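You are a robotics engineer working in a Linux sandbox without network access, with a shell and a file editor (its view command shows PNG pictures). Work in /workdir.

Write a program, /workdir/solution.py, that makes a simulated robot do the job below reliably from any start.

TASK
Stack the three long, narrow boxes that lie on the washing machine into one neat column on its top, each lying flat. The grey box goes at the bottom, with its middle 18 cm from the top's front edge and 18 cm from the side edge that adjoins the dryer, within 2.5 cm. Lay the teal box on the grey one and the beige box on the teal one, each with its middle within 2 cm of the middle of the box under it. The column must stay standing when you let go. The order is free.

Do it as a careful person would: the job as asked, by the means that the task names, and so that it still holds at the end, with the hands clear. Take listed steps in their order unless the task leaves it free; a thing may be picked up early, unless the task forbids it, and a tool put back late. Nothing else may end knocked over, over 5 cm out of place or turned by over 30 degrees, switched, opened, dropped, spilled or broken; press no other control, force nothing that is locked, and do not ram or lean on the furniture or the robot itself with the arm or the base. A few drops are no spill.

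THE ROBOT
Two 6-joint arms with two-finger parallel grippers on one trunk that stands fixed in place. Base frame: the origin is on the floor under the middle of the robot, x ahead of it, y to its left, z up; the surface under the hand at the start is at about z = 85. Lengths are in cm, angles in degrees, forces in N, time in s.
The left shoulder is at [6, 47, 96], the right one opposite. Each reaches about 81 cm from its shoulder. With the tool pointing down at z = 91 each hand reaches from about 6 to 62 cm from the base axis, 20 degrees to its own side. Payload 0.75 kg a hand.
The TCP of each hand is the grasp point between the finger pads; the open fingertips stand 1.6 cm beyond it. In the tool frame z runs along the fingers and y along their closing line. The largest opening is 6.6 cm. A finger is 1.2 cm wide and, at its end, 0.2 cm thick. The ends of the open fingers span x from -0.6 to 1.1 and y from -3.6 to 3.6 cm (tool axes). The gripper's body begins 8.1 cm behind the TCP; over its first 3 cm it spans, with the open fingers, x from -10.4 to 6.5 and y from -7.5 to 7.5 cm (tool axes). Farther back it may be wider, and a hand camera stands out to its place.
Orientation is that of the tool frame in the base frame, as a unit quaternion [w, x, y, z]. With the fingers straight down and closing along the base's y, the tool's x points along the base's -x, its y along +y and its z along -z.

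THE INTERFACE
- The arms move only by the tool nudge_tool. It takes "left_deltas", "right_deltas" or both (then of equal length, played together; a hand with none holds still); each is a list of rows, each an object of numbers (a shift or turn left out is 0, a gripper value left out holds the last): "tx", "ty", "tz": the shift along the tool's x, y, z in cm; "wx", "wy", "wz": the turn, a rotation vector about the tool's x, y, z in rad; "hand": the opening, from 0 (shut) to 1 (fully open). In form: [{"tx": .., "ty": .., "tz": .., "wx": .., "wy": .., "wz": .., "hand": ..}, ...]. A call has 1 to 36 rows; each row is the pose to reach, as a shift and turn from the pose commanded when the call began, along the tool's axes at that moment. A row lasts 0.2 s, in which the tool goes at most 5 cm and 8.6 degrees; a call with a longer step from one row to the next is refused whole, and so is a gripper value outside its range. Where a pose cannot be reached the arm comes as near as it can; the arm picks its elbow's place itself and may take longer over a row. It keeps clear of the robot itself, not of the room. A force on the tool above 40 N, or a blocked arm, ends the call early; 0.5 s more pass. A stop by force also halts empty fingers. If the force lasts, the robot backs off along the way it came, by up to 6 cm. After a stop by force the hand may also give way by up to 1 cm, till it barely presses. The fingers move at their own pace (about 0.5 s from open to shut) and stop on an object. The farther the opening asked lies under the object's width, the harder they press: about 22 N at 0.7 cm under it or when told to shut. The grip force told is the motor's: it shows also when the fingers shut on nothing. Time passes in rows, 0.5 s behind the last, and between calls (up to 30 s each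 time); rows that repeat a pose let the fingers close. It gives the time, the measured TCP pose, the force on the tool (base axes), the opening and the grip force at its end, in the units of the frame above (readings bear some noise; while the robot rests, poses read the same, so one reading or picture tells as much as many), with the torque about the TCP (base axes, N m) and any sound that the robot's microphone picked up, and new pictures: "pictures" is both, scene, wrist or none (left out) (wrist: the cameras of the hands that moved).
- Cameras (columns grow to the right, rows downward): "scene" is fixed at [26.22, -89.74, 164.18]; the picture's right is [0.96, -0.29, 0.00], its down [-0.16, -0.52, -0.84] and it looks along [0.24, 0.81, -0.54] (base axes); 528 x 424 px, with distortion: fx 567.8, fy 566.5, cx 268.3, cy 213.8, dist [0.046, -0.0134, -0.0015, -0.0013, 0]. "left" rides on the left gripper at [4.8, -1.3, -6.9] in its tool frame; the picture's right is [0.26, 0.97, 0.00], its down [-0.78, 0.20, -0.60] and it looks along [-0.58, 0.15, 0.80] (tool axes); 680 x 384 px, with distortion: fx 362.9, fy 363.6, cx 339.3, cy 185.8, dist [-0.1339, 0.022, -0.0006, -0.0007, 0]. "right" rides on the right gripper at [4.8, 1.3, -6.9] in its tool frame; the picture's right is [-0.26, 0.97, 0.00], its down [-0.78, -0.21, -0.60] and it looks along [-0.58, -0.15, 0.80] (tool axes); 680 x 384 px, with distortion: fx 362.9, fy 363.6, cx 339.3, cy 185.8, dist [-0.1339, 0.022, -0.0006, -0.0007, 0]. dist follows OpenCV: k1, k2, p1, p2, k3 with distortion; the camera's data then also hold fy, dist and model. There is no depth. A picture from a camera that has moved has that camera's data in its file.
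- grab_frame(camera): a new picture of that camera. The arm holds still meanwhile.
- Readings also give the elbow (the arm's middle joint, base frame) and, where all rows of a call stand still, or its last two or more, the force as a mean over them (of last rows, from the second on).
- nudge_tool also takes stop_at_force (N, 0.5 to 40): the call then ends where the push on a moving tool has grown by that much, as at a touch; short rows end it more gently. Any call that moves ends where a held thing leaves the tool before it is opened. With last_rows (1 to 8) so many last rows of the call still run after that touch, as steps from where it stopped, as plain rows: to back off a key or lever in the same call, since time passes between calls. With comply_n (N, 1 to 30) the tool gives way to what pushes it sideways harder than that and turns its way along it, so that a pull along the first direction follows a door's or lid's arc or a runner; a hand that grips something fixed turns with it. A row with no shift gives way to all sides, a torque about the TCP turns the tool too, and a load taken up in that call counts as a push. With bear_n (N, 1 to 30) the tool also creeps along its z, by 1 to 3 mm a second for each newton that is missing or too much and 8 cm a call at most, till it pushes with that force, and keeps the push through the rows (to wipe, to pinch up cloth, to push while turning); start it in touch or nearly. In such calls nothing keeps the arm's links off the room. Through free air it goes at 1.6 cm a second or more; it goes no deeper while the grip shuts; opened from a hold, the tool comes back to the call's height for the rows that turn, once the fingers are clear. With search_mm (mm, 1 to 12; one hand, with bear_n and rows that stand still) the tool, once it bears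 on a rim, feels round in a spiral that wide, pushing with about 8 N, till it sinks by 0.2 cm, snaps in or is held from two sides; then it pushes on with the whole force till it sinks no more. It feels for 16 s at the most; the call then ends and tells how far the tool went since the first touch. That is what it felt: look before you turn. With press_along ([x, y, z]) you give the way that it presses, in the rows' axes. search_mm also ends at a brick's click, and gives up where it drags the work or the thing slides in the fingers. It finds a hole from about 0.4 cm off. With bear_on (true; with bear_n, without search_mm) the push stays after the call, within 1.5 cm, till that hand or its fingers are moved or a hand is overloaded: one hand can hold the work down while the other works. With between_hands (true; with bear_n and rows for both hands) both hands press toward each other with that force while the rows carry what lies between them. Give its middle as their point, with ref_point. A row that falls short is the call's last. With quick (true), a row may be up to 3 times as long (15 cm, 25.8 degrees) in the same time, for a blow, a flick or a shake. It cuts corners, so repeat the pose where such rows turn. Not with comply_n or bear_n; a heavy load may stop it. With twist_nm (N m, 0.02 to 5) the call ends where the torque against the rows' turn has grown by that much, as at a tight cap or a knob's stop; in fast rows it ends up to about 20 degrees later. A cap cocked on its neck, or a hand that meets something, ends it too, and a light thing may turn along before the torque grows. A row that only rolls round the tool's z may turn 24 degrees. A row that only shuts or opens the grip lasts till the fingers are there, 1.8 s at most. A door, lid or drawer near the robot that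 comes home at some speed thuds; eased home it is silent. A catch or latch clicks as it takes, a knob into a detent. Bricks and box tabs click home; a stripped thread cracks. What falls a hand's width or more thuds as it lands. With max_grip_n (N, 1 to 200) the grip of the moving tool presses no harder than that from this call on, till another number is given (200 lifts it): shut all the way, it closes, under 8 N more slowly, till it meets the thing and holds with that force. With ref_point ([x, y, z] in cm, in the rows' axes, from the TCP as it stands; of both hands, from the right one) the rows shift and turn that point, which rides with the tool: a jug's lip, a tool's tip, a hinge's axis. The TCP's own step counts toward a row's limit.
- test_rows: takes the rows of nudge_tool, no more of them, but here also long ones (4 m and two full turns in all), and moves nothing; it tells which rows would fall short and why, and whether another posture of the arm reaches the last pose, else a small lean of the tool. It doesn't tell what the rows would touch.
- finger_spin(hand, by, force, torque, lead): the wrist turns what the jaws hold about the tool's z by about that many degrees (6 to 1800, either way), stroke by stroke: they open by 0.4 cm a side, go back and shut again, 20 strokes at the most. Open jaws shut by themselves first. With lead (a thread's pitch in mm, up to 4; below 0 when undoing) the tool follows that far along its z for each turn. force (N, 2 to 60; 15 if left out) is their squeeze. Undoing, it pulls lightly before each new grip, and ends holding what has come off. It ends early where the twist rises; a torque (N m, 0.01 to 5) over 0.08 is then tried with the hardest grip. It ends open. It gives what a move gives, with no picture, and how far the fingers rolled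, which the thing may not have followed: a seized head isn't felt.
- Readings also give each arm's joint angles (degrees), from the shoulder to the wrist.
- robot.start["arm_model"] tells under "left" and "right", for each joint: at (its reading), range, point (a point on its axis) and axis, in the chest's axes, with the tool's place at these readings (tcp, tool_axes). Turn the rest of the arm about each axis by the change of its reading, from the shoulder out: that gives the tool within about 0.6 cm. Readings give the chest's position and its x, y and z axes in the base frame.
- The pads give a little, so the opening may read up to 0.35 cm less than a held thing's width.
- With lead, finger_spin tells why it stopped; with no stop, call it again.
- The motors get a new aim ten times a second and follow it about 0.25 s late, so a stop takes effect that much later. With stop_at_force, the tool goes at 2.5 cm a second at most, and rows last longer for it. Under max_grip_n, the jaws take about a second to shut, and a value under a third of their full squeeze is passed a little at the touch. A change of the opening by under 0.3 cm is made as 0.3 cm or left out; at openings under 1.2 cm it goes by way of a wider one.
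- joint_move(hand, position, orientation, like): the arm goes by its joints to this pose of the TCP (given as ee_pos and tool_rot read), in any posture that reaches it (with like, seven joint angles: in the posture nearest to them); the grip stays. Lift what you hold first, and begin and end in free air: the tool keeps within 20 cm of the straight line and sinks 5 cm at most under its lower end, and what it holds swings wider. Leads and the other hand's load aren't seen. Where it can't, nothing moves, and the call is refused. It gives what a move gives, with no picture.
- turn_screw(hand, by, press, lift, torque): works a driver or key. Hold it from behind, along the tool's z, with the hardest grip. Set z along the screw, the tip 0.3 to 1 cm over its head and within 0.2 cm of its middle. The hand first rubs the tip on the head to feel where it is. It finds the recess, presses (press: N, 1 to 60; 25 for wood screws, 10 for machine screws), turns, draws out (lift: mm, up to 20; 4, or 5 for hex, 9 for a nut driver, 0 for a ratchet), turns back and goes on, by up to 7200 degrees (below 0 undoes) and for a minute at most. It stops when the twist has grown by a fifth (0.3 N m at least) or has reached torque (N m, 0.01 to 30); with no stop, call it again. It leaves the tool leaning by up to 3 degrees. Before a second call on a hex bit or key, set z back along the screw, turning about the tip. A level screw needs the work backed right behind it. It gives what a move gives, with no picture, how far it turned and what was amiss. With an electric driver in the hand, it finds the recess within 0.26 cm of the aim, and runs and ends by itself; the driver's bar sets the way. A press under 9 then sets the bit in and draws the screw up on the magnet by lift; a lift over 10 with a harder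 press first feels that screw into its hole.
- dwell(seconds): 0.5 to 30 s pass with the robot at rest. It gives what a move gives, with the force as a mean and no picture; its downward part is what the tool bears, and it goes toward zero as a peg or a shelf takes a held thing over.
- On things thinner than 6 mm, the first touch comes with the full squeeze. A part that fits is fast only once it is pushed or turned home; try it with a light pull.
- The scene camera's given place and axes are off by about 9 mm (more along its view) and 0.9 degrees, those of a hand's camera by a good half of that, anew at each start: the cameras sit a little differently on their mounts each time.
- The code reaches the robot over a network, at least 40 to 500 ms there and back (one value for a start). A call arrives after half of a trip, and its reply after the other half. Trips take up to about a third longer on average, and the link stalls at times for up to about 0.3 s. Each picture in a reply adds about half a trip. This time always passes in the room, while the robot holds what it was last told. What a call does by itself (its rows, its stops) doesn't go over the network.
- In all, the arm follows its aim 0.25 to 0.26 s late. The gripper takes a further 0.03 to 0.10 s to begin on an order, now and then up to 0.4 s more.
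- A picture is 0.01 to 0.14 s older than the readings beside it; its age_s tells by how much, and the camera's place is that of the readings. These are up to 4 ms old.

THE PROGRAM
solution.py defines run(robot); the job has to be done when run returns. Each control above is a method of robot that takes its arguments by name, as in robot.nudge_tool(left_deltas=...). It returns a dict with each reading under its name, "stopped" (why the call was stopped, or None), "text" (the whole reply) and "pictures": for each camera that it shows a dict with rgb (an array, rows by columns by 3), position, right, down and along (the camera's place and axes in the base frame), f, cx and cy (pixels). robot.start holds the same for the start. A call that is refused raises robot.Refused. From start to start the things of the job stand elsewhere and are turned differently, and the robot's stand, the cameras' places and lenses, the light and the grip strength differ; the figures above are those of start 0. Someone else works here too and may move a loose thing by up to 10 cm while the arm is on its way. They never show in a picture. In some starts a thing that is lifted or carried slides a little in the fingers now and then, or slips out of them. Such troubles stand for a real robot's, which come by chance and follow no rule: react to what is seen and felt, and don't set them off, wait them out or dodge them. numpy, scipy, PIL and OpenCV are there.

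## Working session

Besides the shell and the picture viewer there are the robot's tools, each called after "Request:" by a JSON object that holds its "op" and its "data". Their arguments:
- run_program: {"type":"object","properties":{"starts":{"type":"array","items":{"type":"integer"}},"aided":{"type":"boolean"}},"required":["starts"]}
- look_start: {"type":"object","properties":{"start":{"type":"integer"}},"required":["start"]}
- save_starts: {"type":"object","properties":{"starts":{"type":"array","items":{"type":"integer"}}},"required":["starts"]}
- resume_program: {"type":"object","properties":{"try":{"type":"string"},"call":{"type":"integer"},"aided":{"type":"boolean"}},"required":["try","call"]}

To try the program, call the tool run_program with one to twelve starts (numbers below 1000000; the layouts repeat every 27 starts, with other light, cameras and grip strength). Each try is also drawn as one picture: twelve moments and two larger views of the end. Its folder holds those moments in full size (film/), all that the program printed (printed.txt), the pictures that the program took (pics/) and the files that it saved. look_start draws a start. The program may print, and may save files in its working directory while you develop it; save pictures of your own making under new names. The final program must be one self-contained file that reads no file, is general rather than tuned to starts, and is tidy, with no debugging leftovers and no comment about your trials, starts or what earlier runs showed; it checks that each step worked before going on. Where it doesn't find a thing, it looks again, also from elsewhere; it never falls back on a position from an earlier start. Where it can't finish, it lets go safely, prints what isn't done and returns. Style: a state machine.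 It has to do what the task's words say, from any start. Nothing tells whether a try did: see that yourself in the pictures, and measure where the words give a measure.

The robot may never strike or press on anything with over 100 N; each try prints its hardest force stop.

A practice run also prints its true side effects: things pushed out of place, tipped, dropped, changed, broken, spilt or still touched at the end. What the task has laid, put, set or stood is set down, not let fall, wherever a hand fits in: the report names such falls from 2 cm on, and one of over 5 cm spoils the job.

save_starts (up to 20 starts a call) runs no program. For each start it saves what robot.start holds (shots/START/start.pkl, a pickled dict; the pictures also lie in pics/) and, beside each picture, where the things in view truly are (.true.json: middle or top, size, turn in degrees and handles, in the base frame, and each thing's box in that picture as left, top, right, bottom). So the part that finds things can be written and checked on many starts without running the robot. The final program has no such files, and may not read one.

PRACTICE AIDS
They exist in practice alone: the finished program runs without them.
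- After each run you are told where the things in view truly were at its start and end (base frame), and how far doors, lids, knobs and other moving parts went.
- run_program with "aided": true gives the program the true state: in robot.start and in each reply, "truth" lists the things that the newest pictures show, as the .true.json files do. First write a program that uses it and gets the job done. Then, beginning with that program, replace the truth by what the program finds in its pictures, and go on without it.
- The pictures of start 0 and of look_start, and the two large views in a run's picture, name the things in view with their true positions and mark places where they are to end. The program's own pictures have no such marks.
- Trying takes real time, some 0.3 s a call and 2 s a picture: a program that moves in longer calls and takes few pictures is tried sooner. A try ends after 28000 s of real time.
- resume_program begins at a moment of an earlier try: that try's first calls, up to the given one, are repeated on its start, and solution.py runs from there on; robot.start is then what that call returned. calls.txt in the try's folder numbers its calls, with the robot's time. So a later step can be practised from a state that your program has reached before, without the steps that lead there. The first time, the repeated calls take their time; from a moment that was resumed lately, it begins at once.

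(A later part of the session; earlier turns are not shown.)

Request:
{"op": "run_program", "data": {"starts": [216,217,218,219,220,221,222,223,224,225,227,229]}}

```text
start 216: the program ran to its end; ended at 214 s after 143 calls; force stops 0; side effects: none; picture: runs/022_start216/film.png
truly, at the start (base frame, cm): foil box middle [55.2, 26.7, 87.5], turned 0.0 degrees; washing machine top top [54.5, 15.0, 85.0], turned -90.0 degrees; cling wrap box middle [49.9, -8.2, 87.5], turned 0.0 degrees; baking paper box middle [50.2, 11.5, 87.5], turned 0.0 degrees; washing machine start button middle [26.4, -10.5, 76.0], slid to -0.0 (shut 0.0, open 0.2); washing machine power button middle [26.4, 0.0, 76.0], slid to -0.0 (shut 0.0, open 0.2); washing machine program dial middle [25.6, 15.5, 77.6], turned to 0.0 degrees (shut 0.0, open 315.0); washing machine soap drawer middle [34.7, 33.5, 77.0], slid to 0.0 (shut 0.0, open 20.0); tumble dryer water tank middle [31.8, -29.2, 76.8], slid to 0.0 (shut 0.0, open 20.0); detergent cup middle [75.0, 36.0, 88.5], turned -90.0 degrees
truly, at the end (base frame, cm): foil box middle [44.6, 2.6, 87.5], turned 0.0 degrees; washing machine top top [54.5, 15.0, 85.0], turned -90.0 degrees; cling wrap box middle [44.6, 2.2, 92.5], turned 1.0 degrees; baking paper box middle [44.2, 2.2, 97.5], turned 1.0 degrees; washing machine program dial middle [25.6, 15.5, 77.6], turned to 0.0 degrees (shut 0.0, open 315.0)
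truly, parts that move: washing machine start button slides from 0 (shut) to 2 (open) mm: -0 at the start, -0 to -0 on the way, -0 at the end; washing machine power button slides from 0 (shut) to 2 (open) mm: -0 at the start, -0 to -0 on the way, -0 at the end; washing machine program dial turns from 0 (shut) to 315 (open) degrees: 0 at the start, 0 to 0 on the way, 0 at the end; washing machine soap drawer slides from 0 (shut) to 200 (open) mm: 0 at the start, 0 to 0 on the way, 0 at the end; tumble dryer water tank slides from 0 (shut) to 200 (open) mm: 0 at the start, 0 to 0 on the way, 0 at the end; washing machine water valve turns from 0 (shut) to 90 (open) degrees: 90 at the start, 90 to 90 on the way, 90 at the end; tumble dryer program dial turns from 0 (shut) to 315 (open) degrees: 0 at the start, 0 to 0 on the way, 0 at the end; washing machine drum turns from 0 (shut) to 120 (open) degrees: 0 at the start, 0 to 0 on the way, 0 at the end
The beige box has slipped out of the fingers.
The column stands: grey 0.1 cm off, teal 0.5 cm off, beige 0.3 cm off

start 217: the program ran to its end; ended at 218 s after 136 calls; force stops 0; side effects: none; picture: runs/022_start217/film.png
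truly, at the start (base frame, cm): foil box middle [49.3, 22.2, 87.5], turned 0.0 degrees; washing machine top top [54.5, 10.0, 85.0], turned -90.0 degrees; cling wrap box middle [56.9, -14.8, 87.5], turned 0.0 degrees; baking paper box middle [55.1, 9.7, 87.5], turned 0.0 degrees; tumble dryer water tank middle [31.8, -34.2, 76.8], slid to 0.0 (shut 0.0, open 20.0); washing machine program dial middle [25.6, 10.5, 77.6], turned to 0.0 degrees (shut 0.0, open 315.0); washing machine water valve middle [77.7, -11.0, 104.0], turned to 90.0 degrees (shut 0.0, open 90.0)
truly, at the end (base frame, cm): foil box middle [44.5, -1.8, 87.5], turned -17.0 degrees; washing machine top top [54.5, 10.0, 85.0], turned -90.0 degrees; cling wrap box middle [44.2, -1.9, 92.5], turned -17.0 degrees; baking paper box middle [43.9, -1.7, 97.5], turned -18.0 degrees; washing machine program dial middle [25.6, 10.5, 77.6], turned to 0.0 degrees (shut 0.0, open 315.0); washing machine start button middle [26.4, -15.5, 76.0], slid to -0.0 (shut 0.0, open 0.2)
truly, parts that move: tumble dryer water tank slides from 0 (shut) to 200 (open) mm: 0 at the start, 0 to 0 on the way, 0 at the end; washing machine program dial turns from 0 (shut) to 315 (open) degrees: 0 at the start, 0 to 0 on the way, 0 at the end; washing machine water valve turns from 0 (shut) to 90 (open) degrees: 90 at the start, 90 to 90 on the way, 90 at the end; washing machine start button slides from 0 (shut) to 2 (open) mm: -0 at the start, -0 to -0 on the way, -0 at the end; washing machine soap drawer slides from 0 (shut) to 200 (open) mm: 0 at the start, 0 to 0 on the way, 0 at the end; washing machine power button slides from 0 (shut) to 2 (open) mm: -0 at the start, -0 to -0 on the way, -0 at the end; clothespin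 box lid turns from 0 (shut) to 100 (open) degrees: -0 at the start, -0 to -0 on the way, -0 at the end; washing machine drum turns from 0 (shut) to 120 (open) degrees: 0 at the start, 0 to 0 on the way, 0 at the end
The grey box has slipped out of the fingers.
The beige box has slipped out of the fingers.
The column stands: grey 0.3 cm off, teal 0.1 cm off, beige 0.3 cm off

start 218: the program ran to its end; ended at 197 s after 119 calls; force stops 0; side effects: none; picture: runs/022_start218/film.png
truly, at the start (base frame, cm): foil box middle [55.6, 33.7, 87.5], turned 0.0 degrees; washing machine top top [54.5, 20.0, 85.0], turned -90.0 degrees; cling wrap box middle [51.5, -5.3, 87.5], turned 0.0 degrees; baking paper box middle [60.4, 22.0, 87.5], turned 0.0 degrees; washing machine start button middle [26.4, -5.5, 76.0], slid to -0.0 (shut 0.0, open 0.2); washing machine power button middle [26.4, 5.0, 76.0], slid to -0.0 (shut 0.0, open 0.2); tumble dryer water tank middle [31.8, -24.2, 76.8], slid to 0.0 (shut 0.0, open 20.0); washing machine program dial middle [25.6, 20.5, 77.6], turned to 0.0 degrees (shut 0.0, open 315.0)
truly, at the end (base frame, cm): foil box middle [44.9, 7.5, 87.5], turned 0.0 degrees; washing machine top top [54.5, 20.0, 85.0], turned -90.0 degrees; cling wrap box middle [44.7, 7.2, 92.5], turned 0.0 degrees; baking paper box middle [44.5, 7.0, 97.5], turned 0.0 degrees; washing machine program dial middle [25.6, 20.5, 77.6], turned to 0.0 degrees (shut 0.0, open 315.0)
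truly, parts that move: washing machine start button slides from 0 (shut) to 2 (open) mm: -0 at the start, -0 to -0 on the way, -0 at the end; washing machine power button slides from 0 (shut) to 2 (open) mm: -0 at the start, -0 to -0 on the way, -0 at the end; tumble dryer water tank slides from 0 (shut) to 200 (open) mm: 0 at the start, 0 to 0 on the way, 0 at the end; washing machine program dial turns from 0 (shut) to 315 (open) degrees: 0 at the start, 0 to 0 on the way, 0 at the end; washing machine water valve turns from 0 (shut) to 90 (open) degrees: 90 at the start, 90 to 90 on the way, 90 at the end; clothespin box lid turns from 0 (shut) to 100 (open) degrees: -0 at the start, -0 to -0 on the way, -0 at the end; washing machine soap drawer slides from 0 (shut) to 200 (open) mm: 0 at the start, 0 to 0 on the way, 0 at the end; tumble dryer program dial turns from 0 (shut) to 315 (open) degrees: 0 at the start, 0 to 0 on the way, 0 at the end
The teal box has slipped out of the fingers.
The column stands: grey 0.4 cm off, teal 0.2 cm off, beige 0.3 cm off

start 219: the program ran to its end; ended at 191 s after 122 calls; force stops 0; side effects: none; picture: runs/022_start219/film.png
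truly, at the start (base frame, cm): foil box middle [55.5, 33.9, 87.5], turned 0.0 degrees; cling wrap box middle [60.3, -4.8, 87.5], turned 0.0 degrees; baking paper box middle [54.3, 19.0, 87.5], turned 0.0 degrees; washing machine start button middle [26.4, -5.5, 76.0], slid to -0.0 (shut 0.0, open 0.2); washing machine power button middle [26.4, 5.0, 76.0], slid to -0.0 (shut 0.0, open 0.2); tumble dryer water tank middle [31.8, -24.2, 76.8], slid to 0.0 (shut 0.0, open 20.0)
truly, at the end (base frame, cm): foil box middle [44.4, 8.3, 87.5], turned -2.0 degrees; washing machine top top [54.5, 20.0, 85.0], turned -90.0 degrees; cling wrap box middle [44.3, 8.6, 92.5], turned -4.0 degrees; baking paper box middle [44.2, 8.8, 97.5], turned -5.0 degrees; washing machine program dial middle [25.6, 20.5, 77.6], turned to 0.0 degrees (shut 0.0, open 315.0)
truly, parts that move: washing machine start button slides from 0 (shut) to 2 (open) mm: -0 at the start, -0 to -0 on the way, -0 at the end; washing machine power button slides from 0 (shut) to 2 (open) mm: -0 at the start, -0 to -0 on the way, -0 at the end; tumble dryer water tank slides from 0 (shut) to 200 (open) mm: 0 at the start, 0 to 0 on the way, 0 at the end; washing machine program dial turns from 0 (shut) to 315 (open) degrees: 0 at the start, 0 to 0 on the way, 0 at the end; washing machine water valve turns from 0 (shut) to 90 (open) degrees: 90 at the start, 90 to 90 on the way, 90 at the end; clothespin box lid turns from 0 (shut) to 100 (open) degrees: -0 at the start, -0 to -0 on the way, -0 at the end; tumble dryer program dial turns from 0 (shut) to 315 (open) degrees: 0 at the start, 0 to 0 on the way, 0 at the end; washing machine soap drawer slides from 0 (shut) to 200 (open) mm: 0 at the start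, 0 to 0 on the way, 0 at the end
The column stands: grey 0.6 cm off, teal 0.2 cm off, beige 0.3 cm off

start 220: the program ran to its end; ended at 189 s after 123 calls; force stops 0; side effects: none; picture: runs/022_start220/film.png
truly, at the start (base frame, cm): foil box middle [57.9, 33.5, 87.5], turned 0.0 degrees; washing machine top top [54.5, 20.0, 85.0], turned -90.0 degrees; cling wrap box middle [51.2, -6.9, 87.5], turned 0.0 degrees; baking paper box middle [50.3, 18.7, 87.5], turned 0.0 degrees; washing machine start button middle [26.4, -5.5, 76.0], slid to -0.0 (shut 0.0, open 0.2); washing machine soap drawer middle [34.7, 38.5, 77.0], slid to 0.0 (shut 0.0, open 20.0); tumble dryer water tank middle [31.8, -24.2, 76.8], slid to 0.0 (shut 0.0, open 20.0); detergent cup middle [75.0, 44.8, 88.5], turned -90.0 degrees
truly, at the end (base frame, cm): foil box middle [44.6, 7.9, 87.5], turned -2.0 degrees; washing machine top top [54.5, 20.0, 85.0], turned -90.0 degrees; cling wrap box middle [44.7, 7.4, 92.5], turned -1.0 degrees; baking paper box middle [44.6, 7.7, 97.5], turned -2.0 degrees; washing machine program dial middle [25.6, 20.5, 77.6], turned to 0.0 degrees (shut 0.0, open 315.0)
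truly, parts that move: washing machine start button slides from 0 (shut) to 2 (open) mm: -0 at the start, -0 to -0 on the way, -0 at the end; washing machine soap drawer slides from 0 (shut) to 200 (open) mm: 0 at the start, 0 to 0 on the way, 0 at the end; tumble dryer water tank slides from 0 (shut) to 200 (open) mm: 0 at the start, 0 to 0 on the way, 0 at the end; washing machine program dial turns from 0 (shut) to 315 (open) degrees: 0 at the start, 0 to 0 on the way, 0 at the end; washing machine water valve turns from 0 (shut) to 90 (open) degrees: 90 at the start, 90 to 90 on the way, 90 at the end; washing machine power button slides from 0 (shut) to 2 (open) mm: -0 at the start, -0 to -0 on the way, -0 at the end; clothespin box lid turns from 0 (shut) to 100 (open) degrees: -0 at the start, -0 to -0 on the way, -0 at the end; tumble dryer program dial turns from 0 (shut) to 315 (open) degrees: 0 at the start, 0 to 0 on the way, 0 at the end
The column stands: grey 0.2 cm off, teal 0.7 cm off, beige 0.5 cm off

start 221: the program ran to its end; ended at 226 s after 127 calls; force stops 0; side effects: none; picture: runs/022_start221/film.png
truly, at the start (base frame, cm): foil box middle [55.7, 31.9, 87.5], turned 0.0 degrees; cling wrap box middle [54.2, -4.5, 87.5], turned 0.0 degrees; baking paper box middle [64.8, 21.9, 87.5], turned 0.0 degrees; washing machine soap drawer middle [39.7, 38.5, 77.0], slid to 0.0 (shut 0.0, open 20.0); washing machine start button middle [31.4, -5.5, 76.0], slid to -0.0 (shut 0.0, open 0.2); washing machine power button middle [31.4, 5.0, 76.0], slid to -0.0 (shut 0.0, open 0.2); washing machine program dial middle [30.6, 20.5, 77.6], turned to 0.0 degrees (shut 0.0, open 315.0); tumble dryer water tank middle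 [36.8, -24.2, 76.8], slid to 0.0 (shut 0.0, open 20.0)
truly, at the end (base frame, cm): foil box middle [50.2, 8.7, 87.5], turned 0.0 degrees; washing machine top top [59.5, 20.0, 85.0], turned -90.0 degrees; cling wrap box middle [50.2, 8.6, 92.5], turned -1.0 degrees; baking paper box middle [50.1, 8.6, 97.5], turned -1.0 degrees; washing machine program dial middle [30.6, 20.5, 77.6], turned to 0.0 degrees (shut 0.0, open 315.0)
truly, parts that move: washing machine soap drawer slides from 0 (shut) to 200 (open) mm: 0 at the start, 0 to 0 on the way, 0 at the end; washing machine start button slides from 0 (shut) to 2 (open) mm: -0 at the start, -0 to -0 on the way, -0 at the end; washing machine power button slides from 0 (shut) to 2 (open) mm: -0 at the start, -0 to -0 on the way, -0 at the end; washing machine program dial turns from 0 (shut) to 315 (open) degrees: 0 at the start, 0 to 0 on the way, 0 at the end; tumble dryer water tank slides from 0 (shut) to 200 (open) mm: 0 at the start, 0 to 0 on the way, 0 at the end; washing machine water valve turns from 0 (shut) to 90 (open) degrees: 90 at the start, 90 to 90 on the way, 90 at the end; tumble dryer program dial turns from 0 (shut) to 315 (open) degrees: 0 at the start, 0 to 0 on the way, 0 at the end
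A box is not seen where it was.
The grey box has slipped out of the fingers.
The column stands: grey 0.8 cm off, teal 0.1 cm off, beige 0.1 cm off

start 222: the program ran to its end; ended at 165 s after 101 calls; force stops 0; side effects: none; picture: runs/022_start222/film.png
truly, at the start (base frame, cm): foil box middle [50.7, 32.4, 87.5], turned 0.0 degrees; washing machine top top [54.5, 20.0, 85.0], turned -90.0 degrees; cling wrap box middle [52.2, -6.4, 87.5], turned 0.0 degrees; baking paper box middle [60.6, 22.0, 87.5], turned 0.0 degrees; washing machine start button middle [26.4, -5.5, 76.0], slid to -0.0 (shut 0.0, open 0.2); washing machine soap drawer middle [34.7, 38.5, 77.0], slid to 0.0 (shut 0.0, open 20.0); washing machine program dial middle [25.6, 20.5, 77.6], turned to 0.0 degrees (shut 0.0, open 315.0); tumble dryer water tank middle [31.8, -24.2, 76.8], slid to 0.0 (shut 0.0, open 20.0); detergent cup middle [75.0, 41.2, 88.5], turned -90.0 degrees
truly, at the end (base frame, cm): foil box middle [45.0, 7.4, 87.5], turned 1.0 degrees; washing machine top top [54.5, 20.0, 85.0], turned -90.0 degrees; cling wrap box middle [45.2, 6.9, 92.5], turned 2.0 degrees; baking paper box middle [45.3, 6.8, 97.5], turned 1.0 degrees; washing machine program dial middle [25.6, 20.5, 77.6], turned to 0.0 degrees (shut 0.0, open 315.0); tumble dryer water tank middle [31.8, -24.2, 76.8], slid to 0.0 (shut 0.0, open 20.0); tumble dryer program dial middle [23.6, -42.5, 77.6], turned to 0.0 degrees (shut 0.0, open 315.0)
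truly, parts that move: washing machine start button slides from 0 (shut) to 2 (open) mm: -0 at the start, -0 to -0 on the way, -0 at the end; washing machine soap drawer slides from 0 (shut) to 200 (open) mm: 0 at the start, 0 to 0 on the way, 0 at the end; washing machine program dial turns from 0 (shut) to 315 (open) degrees: 0 at the start, 0 to 0 on the way, 0 at the end; tumble dryer water tank slides from 0 (shut) to 200 (open) mm: 0 at the start, 0 to 0 on the way, 0 at the end; tumble dryer program dial turns from 0 (shut) to 315 (open) degrees: 0 at the start, 0 to 0 on the way, 0 at the end; washing machine water valve turns from 0 (shut) to 90 (open) degrees: 90 at the start, 90 to 90 on the way, 90 at the end; washing machine power button slides from 0 (shut) to 2 (open) mm: -0 at the start, -0 to -0 on the way, -0 at the end; clothespin box lid turns from 0 (shut) to 100 (open) degrees: -0 at the start, -0 to -0 on the way, -0 at the end
The column stands: grey 0.5 cm off, teal 0.6 cm off, beige 0.1 cm off

start 223: the program ran to its end; ended at 183 s after 125 calls; force stops 0; side effects: none; picture: runs/022_start223/film.png
truly, at the start (base frame, cm): foil box middle [60.2, 32.0, 87.5], turned 0.0 degrees; cling wrap box middle [52.7, -3.6, 87.5], turned 0.0 degrees; baking paper box middle [53.1, 18.2, 87.5], turned 0.0 degrees; washing machine start button middle [26.4, -5.5, 76.0], slid to -0.0 (shut 0.0, open 0.2); washing machine soap drawer middle [34.7, 38.5, 77.0], slid to 0.0 (shut 0.0, open 20.0); tumble dryer water tank middle [31.8, -24.2, 76.8], slid to 0.0 (shut 0.0, open 20.0)
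truly, at the end (base frame, cm): foil box middle [44.7, 7.9, 87.5], turned -2.0 degrees; washing machine top top [54.5, 20.0, 85.0], turned -90.0 degrees; cling wrap box middle [44.5, 7.7, 92.5], turned -2.0 degrees; baking paper box middle [44.3, 7.7, 97.5], turned -2.0 degrees; washing machine program dial middle [25.6, 20.5, 77.6], turned to 0.0 degrees (shut 0.0, open 315.0); tumble dryer program dial middle [23.6, -42.5, 77.6], turned to 0.0 degrees (shut 0.0, open 315.0)
truly, parts that move: washing machine start button slides from 0 (shut) to 2 (open) mm: -0 at the start, -0 to -0 on the way, -0 at the end; washing machine soap drawer slides from 0 (shut) to 200 (open) mm: 0 at the start, 0 to 0 on the way, 0 at the end; tumble dryer water tank slides from 0 (shut) to 200 (open) mm: 0 at the start, 0 to 0 on the way, 0 at the end; washing machine program dial turns from 0 (shut) to 315 (open) degrees: 0 at the start, 0 to 0 on the way, 0 at the end; washing machine water valve turns from 0 (shut) to 90 (open) degrees: 90 at the start, 90 to 90 on the way, 90 at the end; washing machine power button slides from 0 (shut) to 2 (open) mm: -0 at the start, -0 to -0 on the way, -0 at the end; clothespin box lid turns from 0 (shut) to 100 (open) degrees: -0 at the start, -0 to -0 on the way, -0 at the end; tumble dryer program dial turns from 0 (shut) to 315 (open) degrees: 0 at the start, 0 to 0 on the way, 0 at the end
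The column stands: grey 0.1 cm off, teal 0.1 cm off, beige 0.2 cm off

start 224: the program ran to its end; ended at 169 s after 95 calls; force stops 0; side effects: none; picture: runs/022_start224/film.png
truly, at the start (base frame, cm): foil box middle [58.6, 22.0, 87.5], turned 0.0 degrees; cling wrap box middle [62.1, -13.9, 87.5], turned 0.0 degrees; baking paper box middle [51.2, 11.6, 87.5], turned 0.0 degrees; washing machine power button middle [26.4, -5.0, 76.0], slid to -0.0 (shut 0.0, open 0.2); washing machine start button middle [26.4, -15.5, 76.0], slid to -0.0 (shut 0.0, open 0.2); washing machine program dial middle [25.6, 10.5, 77.6], turned to 0.0 degrees (shut 0.0, open 315.0); tumble dryer water tank middle [31.8, -34.2, 76.8], slid to 0.0 (shut 0.0, open 20.0); linen towel middle [0.2, 100.0, 88.0], its own corners [[-20.7, 115.7, 88.0], [-21.1, 87.5, 88.0], [19.4, 85.7, 88.3], [19.9, 113.9, 88.0]], 100% lying open
truly, at the end (base frame, cm): foil box middle [44.7, -2.2, 87.5], turned -12.0 degrees; washing machine top top [54.5, 10.0, 85.0], turned -90.0 degrees; cling wrap box middle [44.4, -2.1, 92.5], turned -12.0 degrees; baking paper box middle [44.2, -2.3, 97.5], turned -12.0 degrees; washing machine program dial middle [25.6, 10.5, 77.6], turned to 0.0 degrees (shut 0.0, open 315.0); washing machine start button middle [26.4, -15.5, 76.0], slid to -0.0 (shut 0.0, open 0.2)
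truly, parts that move: washing machine power button slides from 0 (shut) to 2 (open) mm: -0 at the start, -0 to -0 on the way, -0 at the end; washing machine start button slides from 0 (shut) to 2 (open) mm: -0 at the start, -0 to -0 on the way, -0 at the end; washing machine program dial turns from 0 (shut) to 315 (open) degrees: 0 at the start, 0 to 0 on the way, 0 at the end; tumble dryer water tank slides from 0 (shut) to 200 (open) mm: 0 at the start, 0 to 0 on the way, 0 at the end; washing machine soap drawer slides from 0 (shut) to 200 (open) mm: 0 at the start, 0 to 0 on the way, 0 at the end; washing machine water valve turns from 0 (shut) to 90 (open) degrees: 90 at the start, 90 to 90 on the way, 90 at the end; clothespin box lid turns from 0 (shut) to 100 (open) degrees: -0 at the start, -0 to -0 on the way, -0 at the end; washing machine drum turns from 0 (shut) to 120 (open) degrees: 0 at the start, 0 to 0 on the way, 0 at the end
The teal box has slipped out of the fingers.
The column stands: grey 0.2 cm off, teal 0.3 cm off, beige 0.3 cm off

start 225: the program ran to its end; ended at 151 s after 102 calls; force stops 0; side effects: none; picture: runs/022_start225/film.png
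truly, at the start (base frame, cm): foil box middle [50.3, 34.9, 87.5], turned 0.0 degrees; cling wrap box middle [49.9, -6.6, 87.5], turned 0.0 degrees; baking paper box middle [58.4, 18.9, 87.5], turned 0.0 degrees; washing machine start button middle [26.4, -5.5, 76.0], slid to -0.0 (shut 0.0, open 0.2); washing machine soap drawer middle [34.7, 38.5, 77.0], slid to 0.0 (shut 0.0, open 20.0); washing machine program dial middle [25.6, 20.5, 77.6], turned to 0.0 degrees (shut 0.0, open 315.0); tumble dryer water tank middle [31.8, -24.2, 76.8], slid to 0.0 (shut 0.0, open 20.0)
truly, at the end (base frame, cm): foil box middle [44.9, 7.2, 87.5], turned 0.0 degrees; washing machine top top [54.5, 20.0, 85.0], turned -90.0 degrees; cling wrap box middle [44.9, 7.1, 92.5], turned 0.0 degrees; baking paper box middle [45.0, 7.0, 97.5], turned 1.0 degrees; washing machine program dial middle [25.6, 20.5, 77.6], turned to 0.0 degrees (shut 0.0, open 315.0)
truly, parts that move: washing machine start button slides from 0 (shut) to 2 (open) mm: -0 at the start, -0 to -0 on the way, -0 at the end; washing machine soap drawer slides from 0 (shut) to 200 (open) mm: 0 at the start, 0 to 0 on the way, 0 at the end; washing machine program dial turns from 0 (shut) to 315 (open) degrees: 0 at the start, 0 to 0 on the way, 0 at the end; tumble dryer water tank slides from 0 (shut) to 200 (open) mm: 0 at the start, 0 to 0 on the way, 0 at the end; washing machine power button slides from 0 (shut) to 2 (open) mm: -0 at the start, -0 to -0 on the way, -0 at the end; washing machine water valve turns from 0 (shut) to 90 (open) degrees: 90 at the start, 90 to 90 on the way, 90 at the end; clothespin box lid turns from 0 (shut) to 100 (open) degrees: -0 at the start, -0 to -0 on the way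, -0 at the end; tumble dryer program dial turns from 0 (shut) to 315 (open) degrees: 0 at the start, 0 to 0 on the way, 0 at the end
The column stands: grey 0.7 cm off, teal 0.1 cm off, beige 0.2 cm off

start 227: the program ran to its end; ended at 252 s after 172 calls; force stops 0; side effects: none; picture: runs/022_start227/film.png
truly, at the start (base frame, cm): foil box middle [62.8, 29.6, 87.5], turned 0.0 degrees; washing machine top top [59.5, 15.0, 85.0], turned -90.0 degrees; cling wrap box middle [67.3, -11.8, 87.5], turned 0.0 degrees; baking paper box middle [67.6, 12.9, 87.5], turned 0.0 degrees; washing machine start button middle [31.4, -10.5, 76.0], slid to -0.0 (shut 0.0, open 0.2); washing machine power button middle [31.4, 0.0, 76.0], slid to -0.0 (shut 0.0, open 0.2); tumble dryer water tank middle [36.8, -29.2, 76.8], slid to 0.0 (shut 0.0, open 20.0); washing machine program dial middle [30.6, 15.5, 77.6], turned to 0.0 degrees (shut 0.0, open 315.0); linen towel middle [5.2, 105.0, 88.0], its own corners [[-15.7, 120.7, 88.0], [-16.1, 92.5, 88.0], [24.4, 90.7, 88.3], [24.9, 118.9, 88.0]], 100% lying open
truly, at the end (base frame, cm): foil box middle [49.3, 3.5, 87.5], turned -8.0 degrees; washing machine top top [59.5, 15.0, 85.0], turned -90.0 degrees; cling wrap box middle [49.1, 3.4, 92.5], turned -8.0 degrees; baking paper box middle [48.9, 3.2, 97.5], turned -8.0 degrees; washing machine program dial middle [30.6, 15.5, 77.6], turned to 0.0 degrees (shut 0.0, open 315.0)
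truly, parts that move: washing machine start button slides from 0 (shut) to 2 (open) mm: -0 at the start, -0 to -0 on the way, -0 at the end; washing machine power button slides from 0 (shut) to 2 (open) mm: -0 at the start, -0 to -0 on the way, -0 at the end; tumble dryer water tank slides from 0 (shut) to 200 (open) mm: 0 at the start, 0 to 0 on the way, 0 at the end; washing machine program dial turns from 0 (shut) to 315 (open) degrees: 0 at the start, 0 to 0 on the way, 0 at the end; washing machine water valve turns from 0 (shut) to 90 (open) degrees: 90 at the start, 90 to 90 on the way, 90 at the end; clothespin box lid turns from 0 (shut) to 100 (open) degrees: -0 at the start, -0 to -0 on the way, -0 at the end; tumble dryer program dial turns from 0 (shut) to 315 (open) degrees: 0 at the start, 0 to 0 on the way, 0 at the end; washing machine soap drawer slides from 0 (shut) to 200 (open) mm: 0 at the start, 0 to 0 on the way, 0 at the end
A box is not seen where it was.
The column stands: grey 0.7 cm off, teal 0.1 cm off, beige 0.4 cm off

start 229: the program ran to its end; ended at 226 s after 135 calls; force stops 0; side effects: none; picture: runs/022_start229/film.png
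truly, at the start (base frame, cm): foil box middle [60.1, 22.0, 87.5], turned 0.0 degrees; cling wrap box middle [57.5, -16.3, 87.5], turned 0.0 degrees; baking paper box middle [56.1, 12.8, 87.5], turned 0.0 degrees; washing machine soap drawer middle [34.7, 28.6, 77.0], slid to 0.0 (shut 0.0, open 20.0); tumble dryer water tank middle [31.8, -34.2, 76.8], slid to 0.0 (shut 0.0, open 20.0); detergent cup middle [75.0, 34.9, 88.5], turned -90.0 degrees; washing machine water valve middle [77.7, -11.0, 104.0], turned to 90.0 degrees (shut 0.0, open 90.0)
truly, at the end (base frame, cm): foil box middle [44.7, -2.2, 87.5], turned -17.0 degrees; washing machine top top [54.5, 10.0, 85.0], turned -90.0 degrees; cling wrap box middle [44.5, -1.9, 92.5], turned -17.0 degrees; baking paper box middle [44.5, -2.1, 97.5], turned -17.0 degrees; washing machine start button middle [26.4, -15.5, 76.0], slid to -0.0 (shut 0.0, open 0.2); washing machine program dial middle [25.6, 10.5, 77.6], turned to 0.0 degrees (shut 0.0, open 315.0)
truly, parts that move: washing machine soap drawer slides from 0 (shut) to 200 (open) mm: 0 at the start, 0 to 0 on the way, 0 at the end; tumble dryer water tank slides from 0 (shut) to 200 (open) mm: 0 at the start, 0 to 0 on the way, 0 at the end; washing machine water valve turns from 0 (shut) to 90 (open) degrees: 90 at the start, 90 to 90 on the way, 90 at the end; washing machine program dial turns from 0 (shut) to 315 (open) degrees: 0 at the start, 0 to 0 on the way, 0 at the end; washing machine start button slides from 0 (shut) to 2 (open) mm: -0 at the start, -0 to -0 on the way, -0 at the end; washing machine power button slides from 0 (shut) to 2 (open) mm: -0 at the start, -0 to -0 on the way, -0 at the end; clothespin box lid turns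 from 0 (shut) to 100 (open) degrees: -0 at the start, -0 to -0 on the way, -0 at the end; washing machine drum turns from 0 (shut) to 120 (open) degrees: 0 at the start, 0 to 0 on the way, 0 at the end
The grey box has slipped out of the fingers.
A box is not seen where it was.
The beige box has slipped out of the fingers.
The column stands: grey 0.2 cm off, teal 0.2 cm off, beige 0.2 cm off
```

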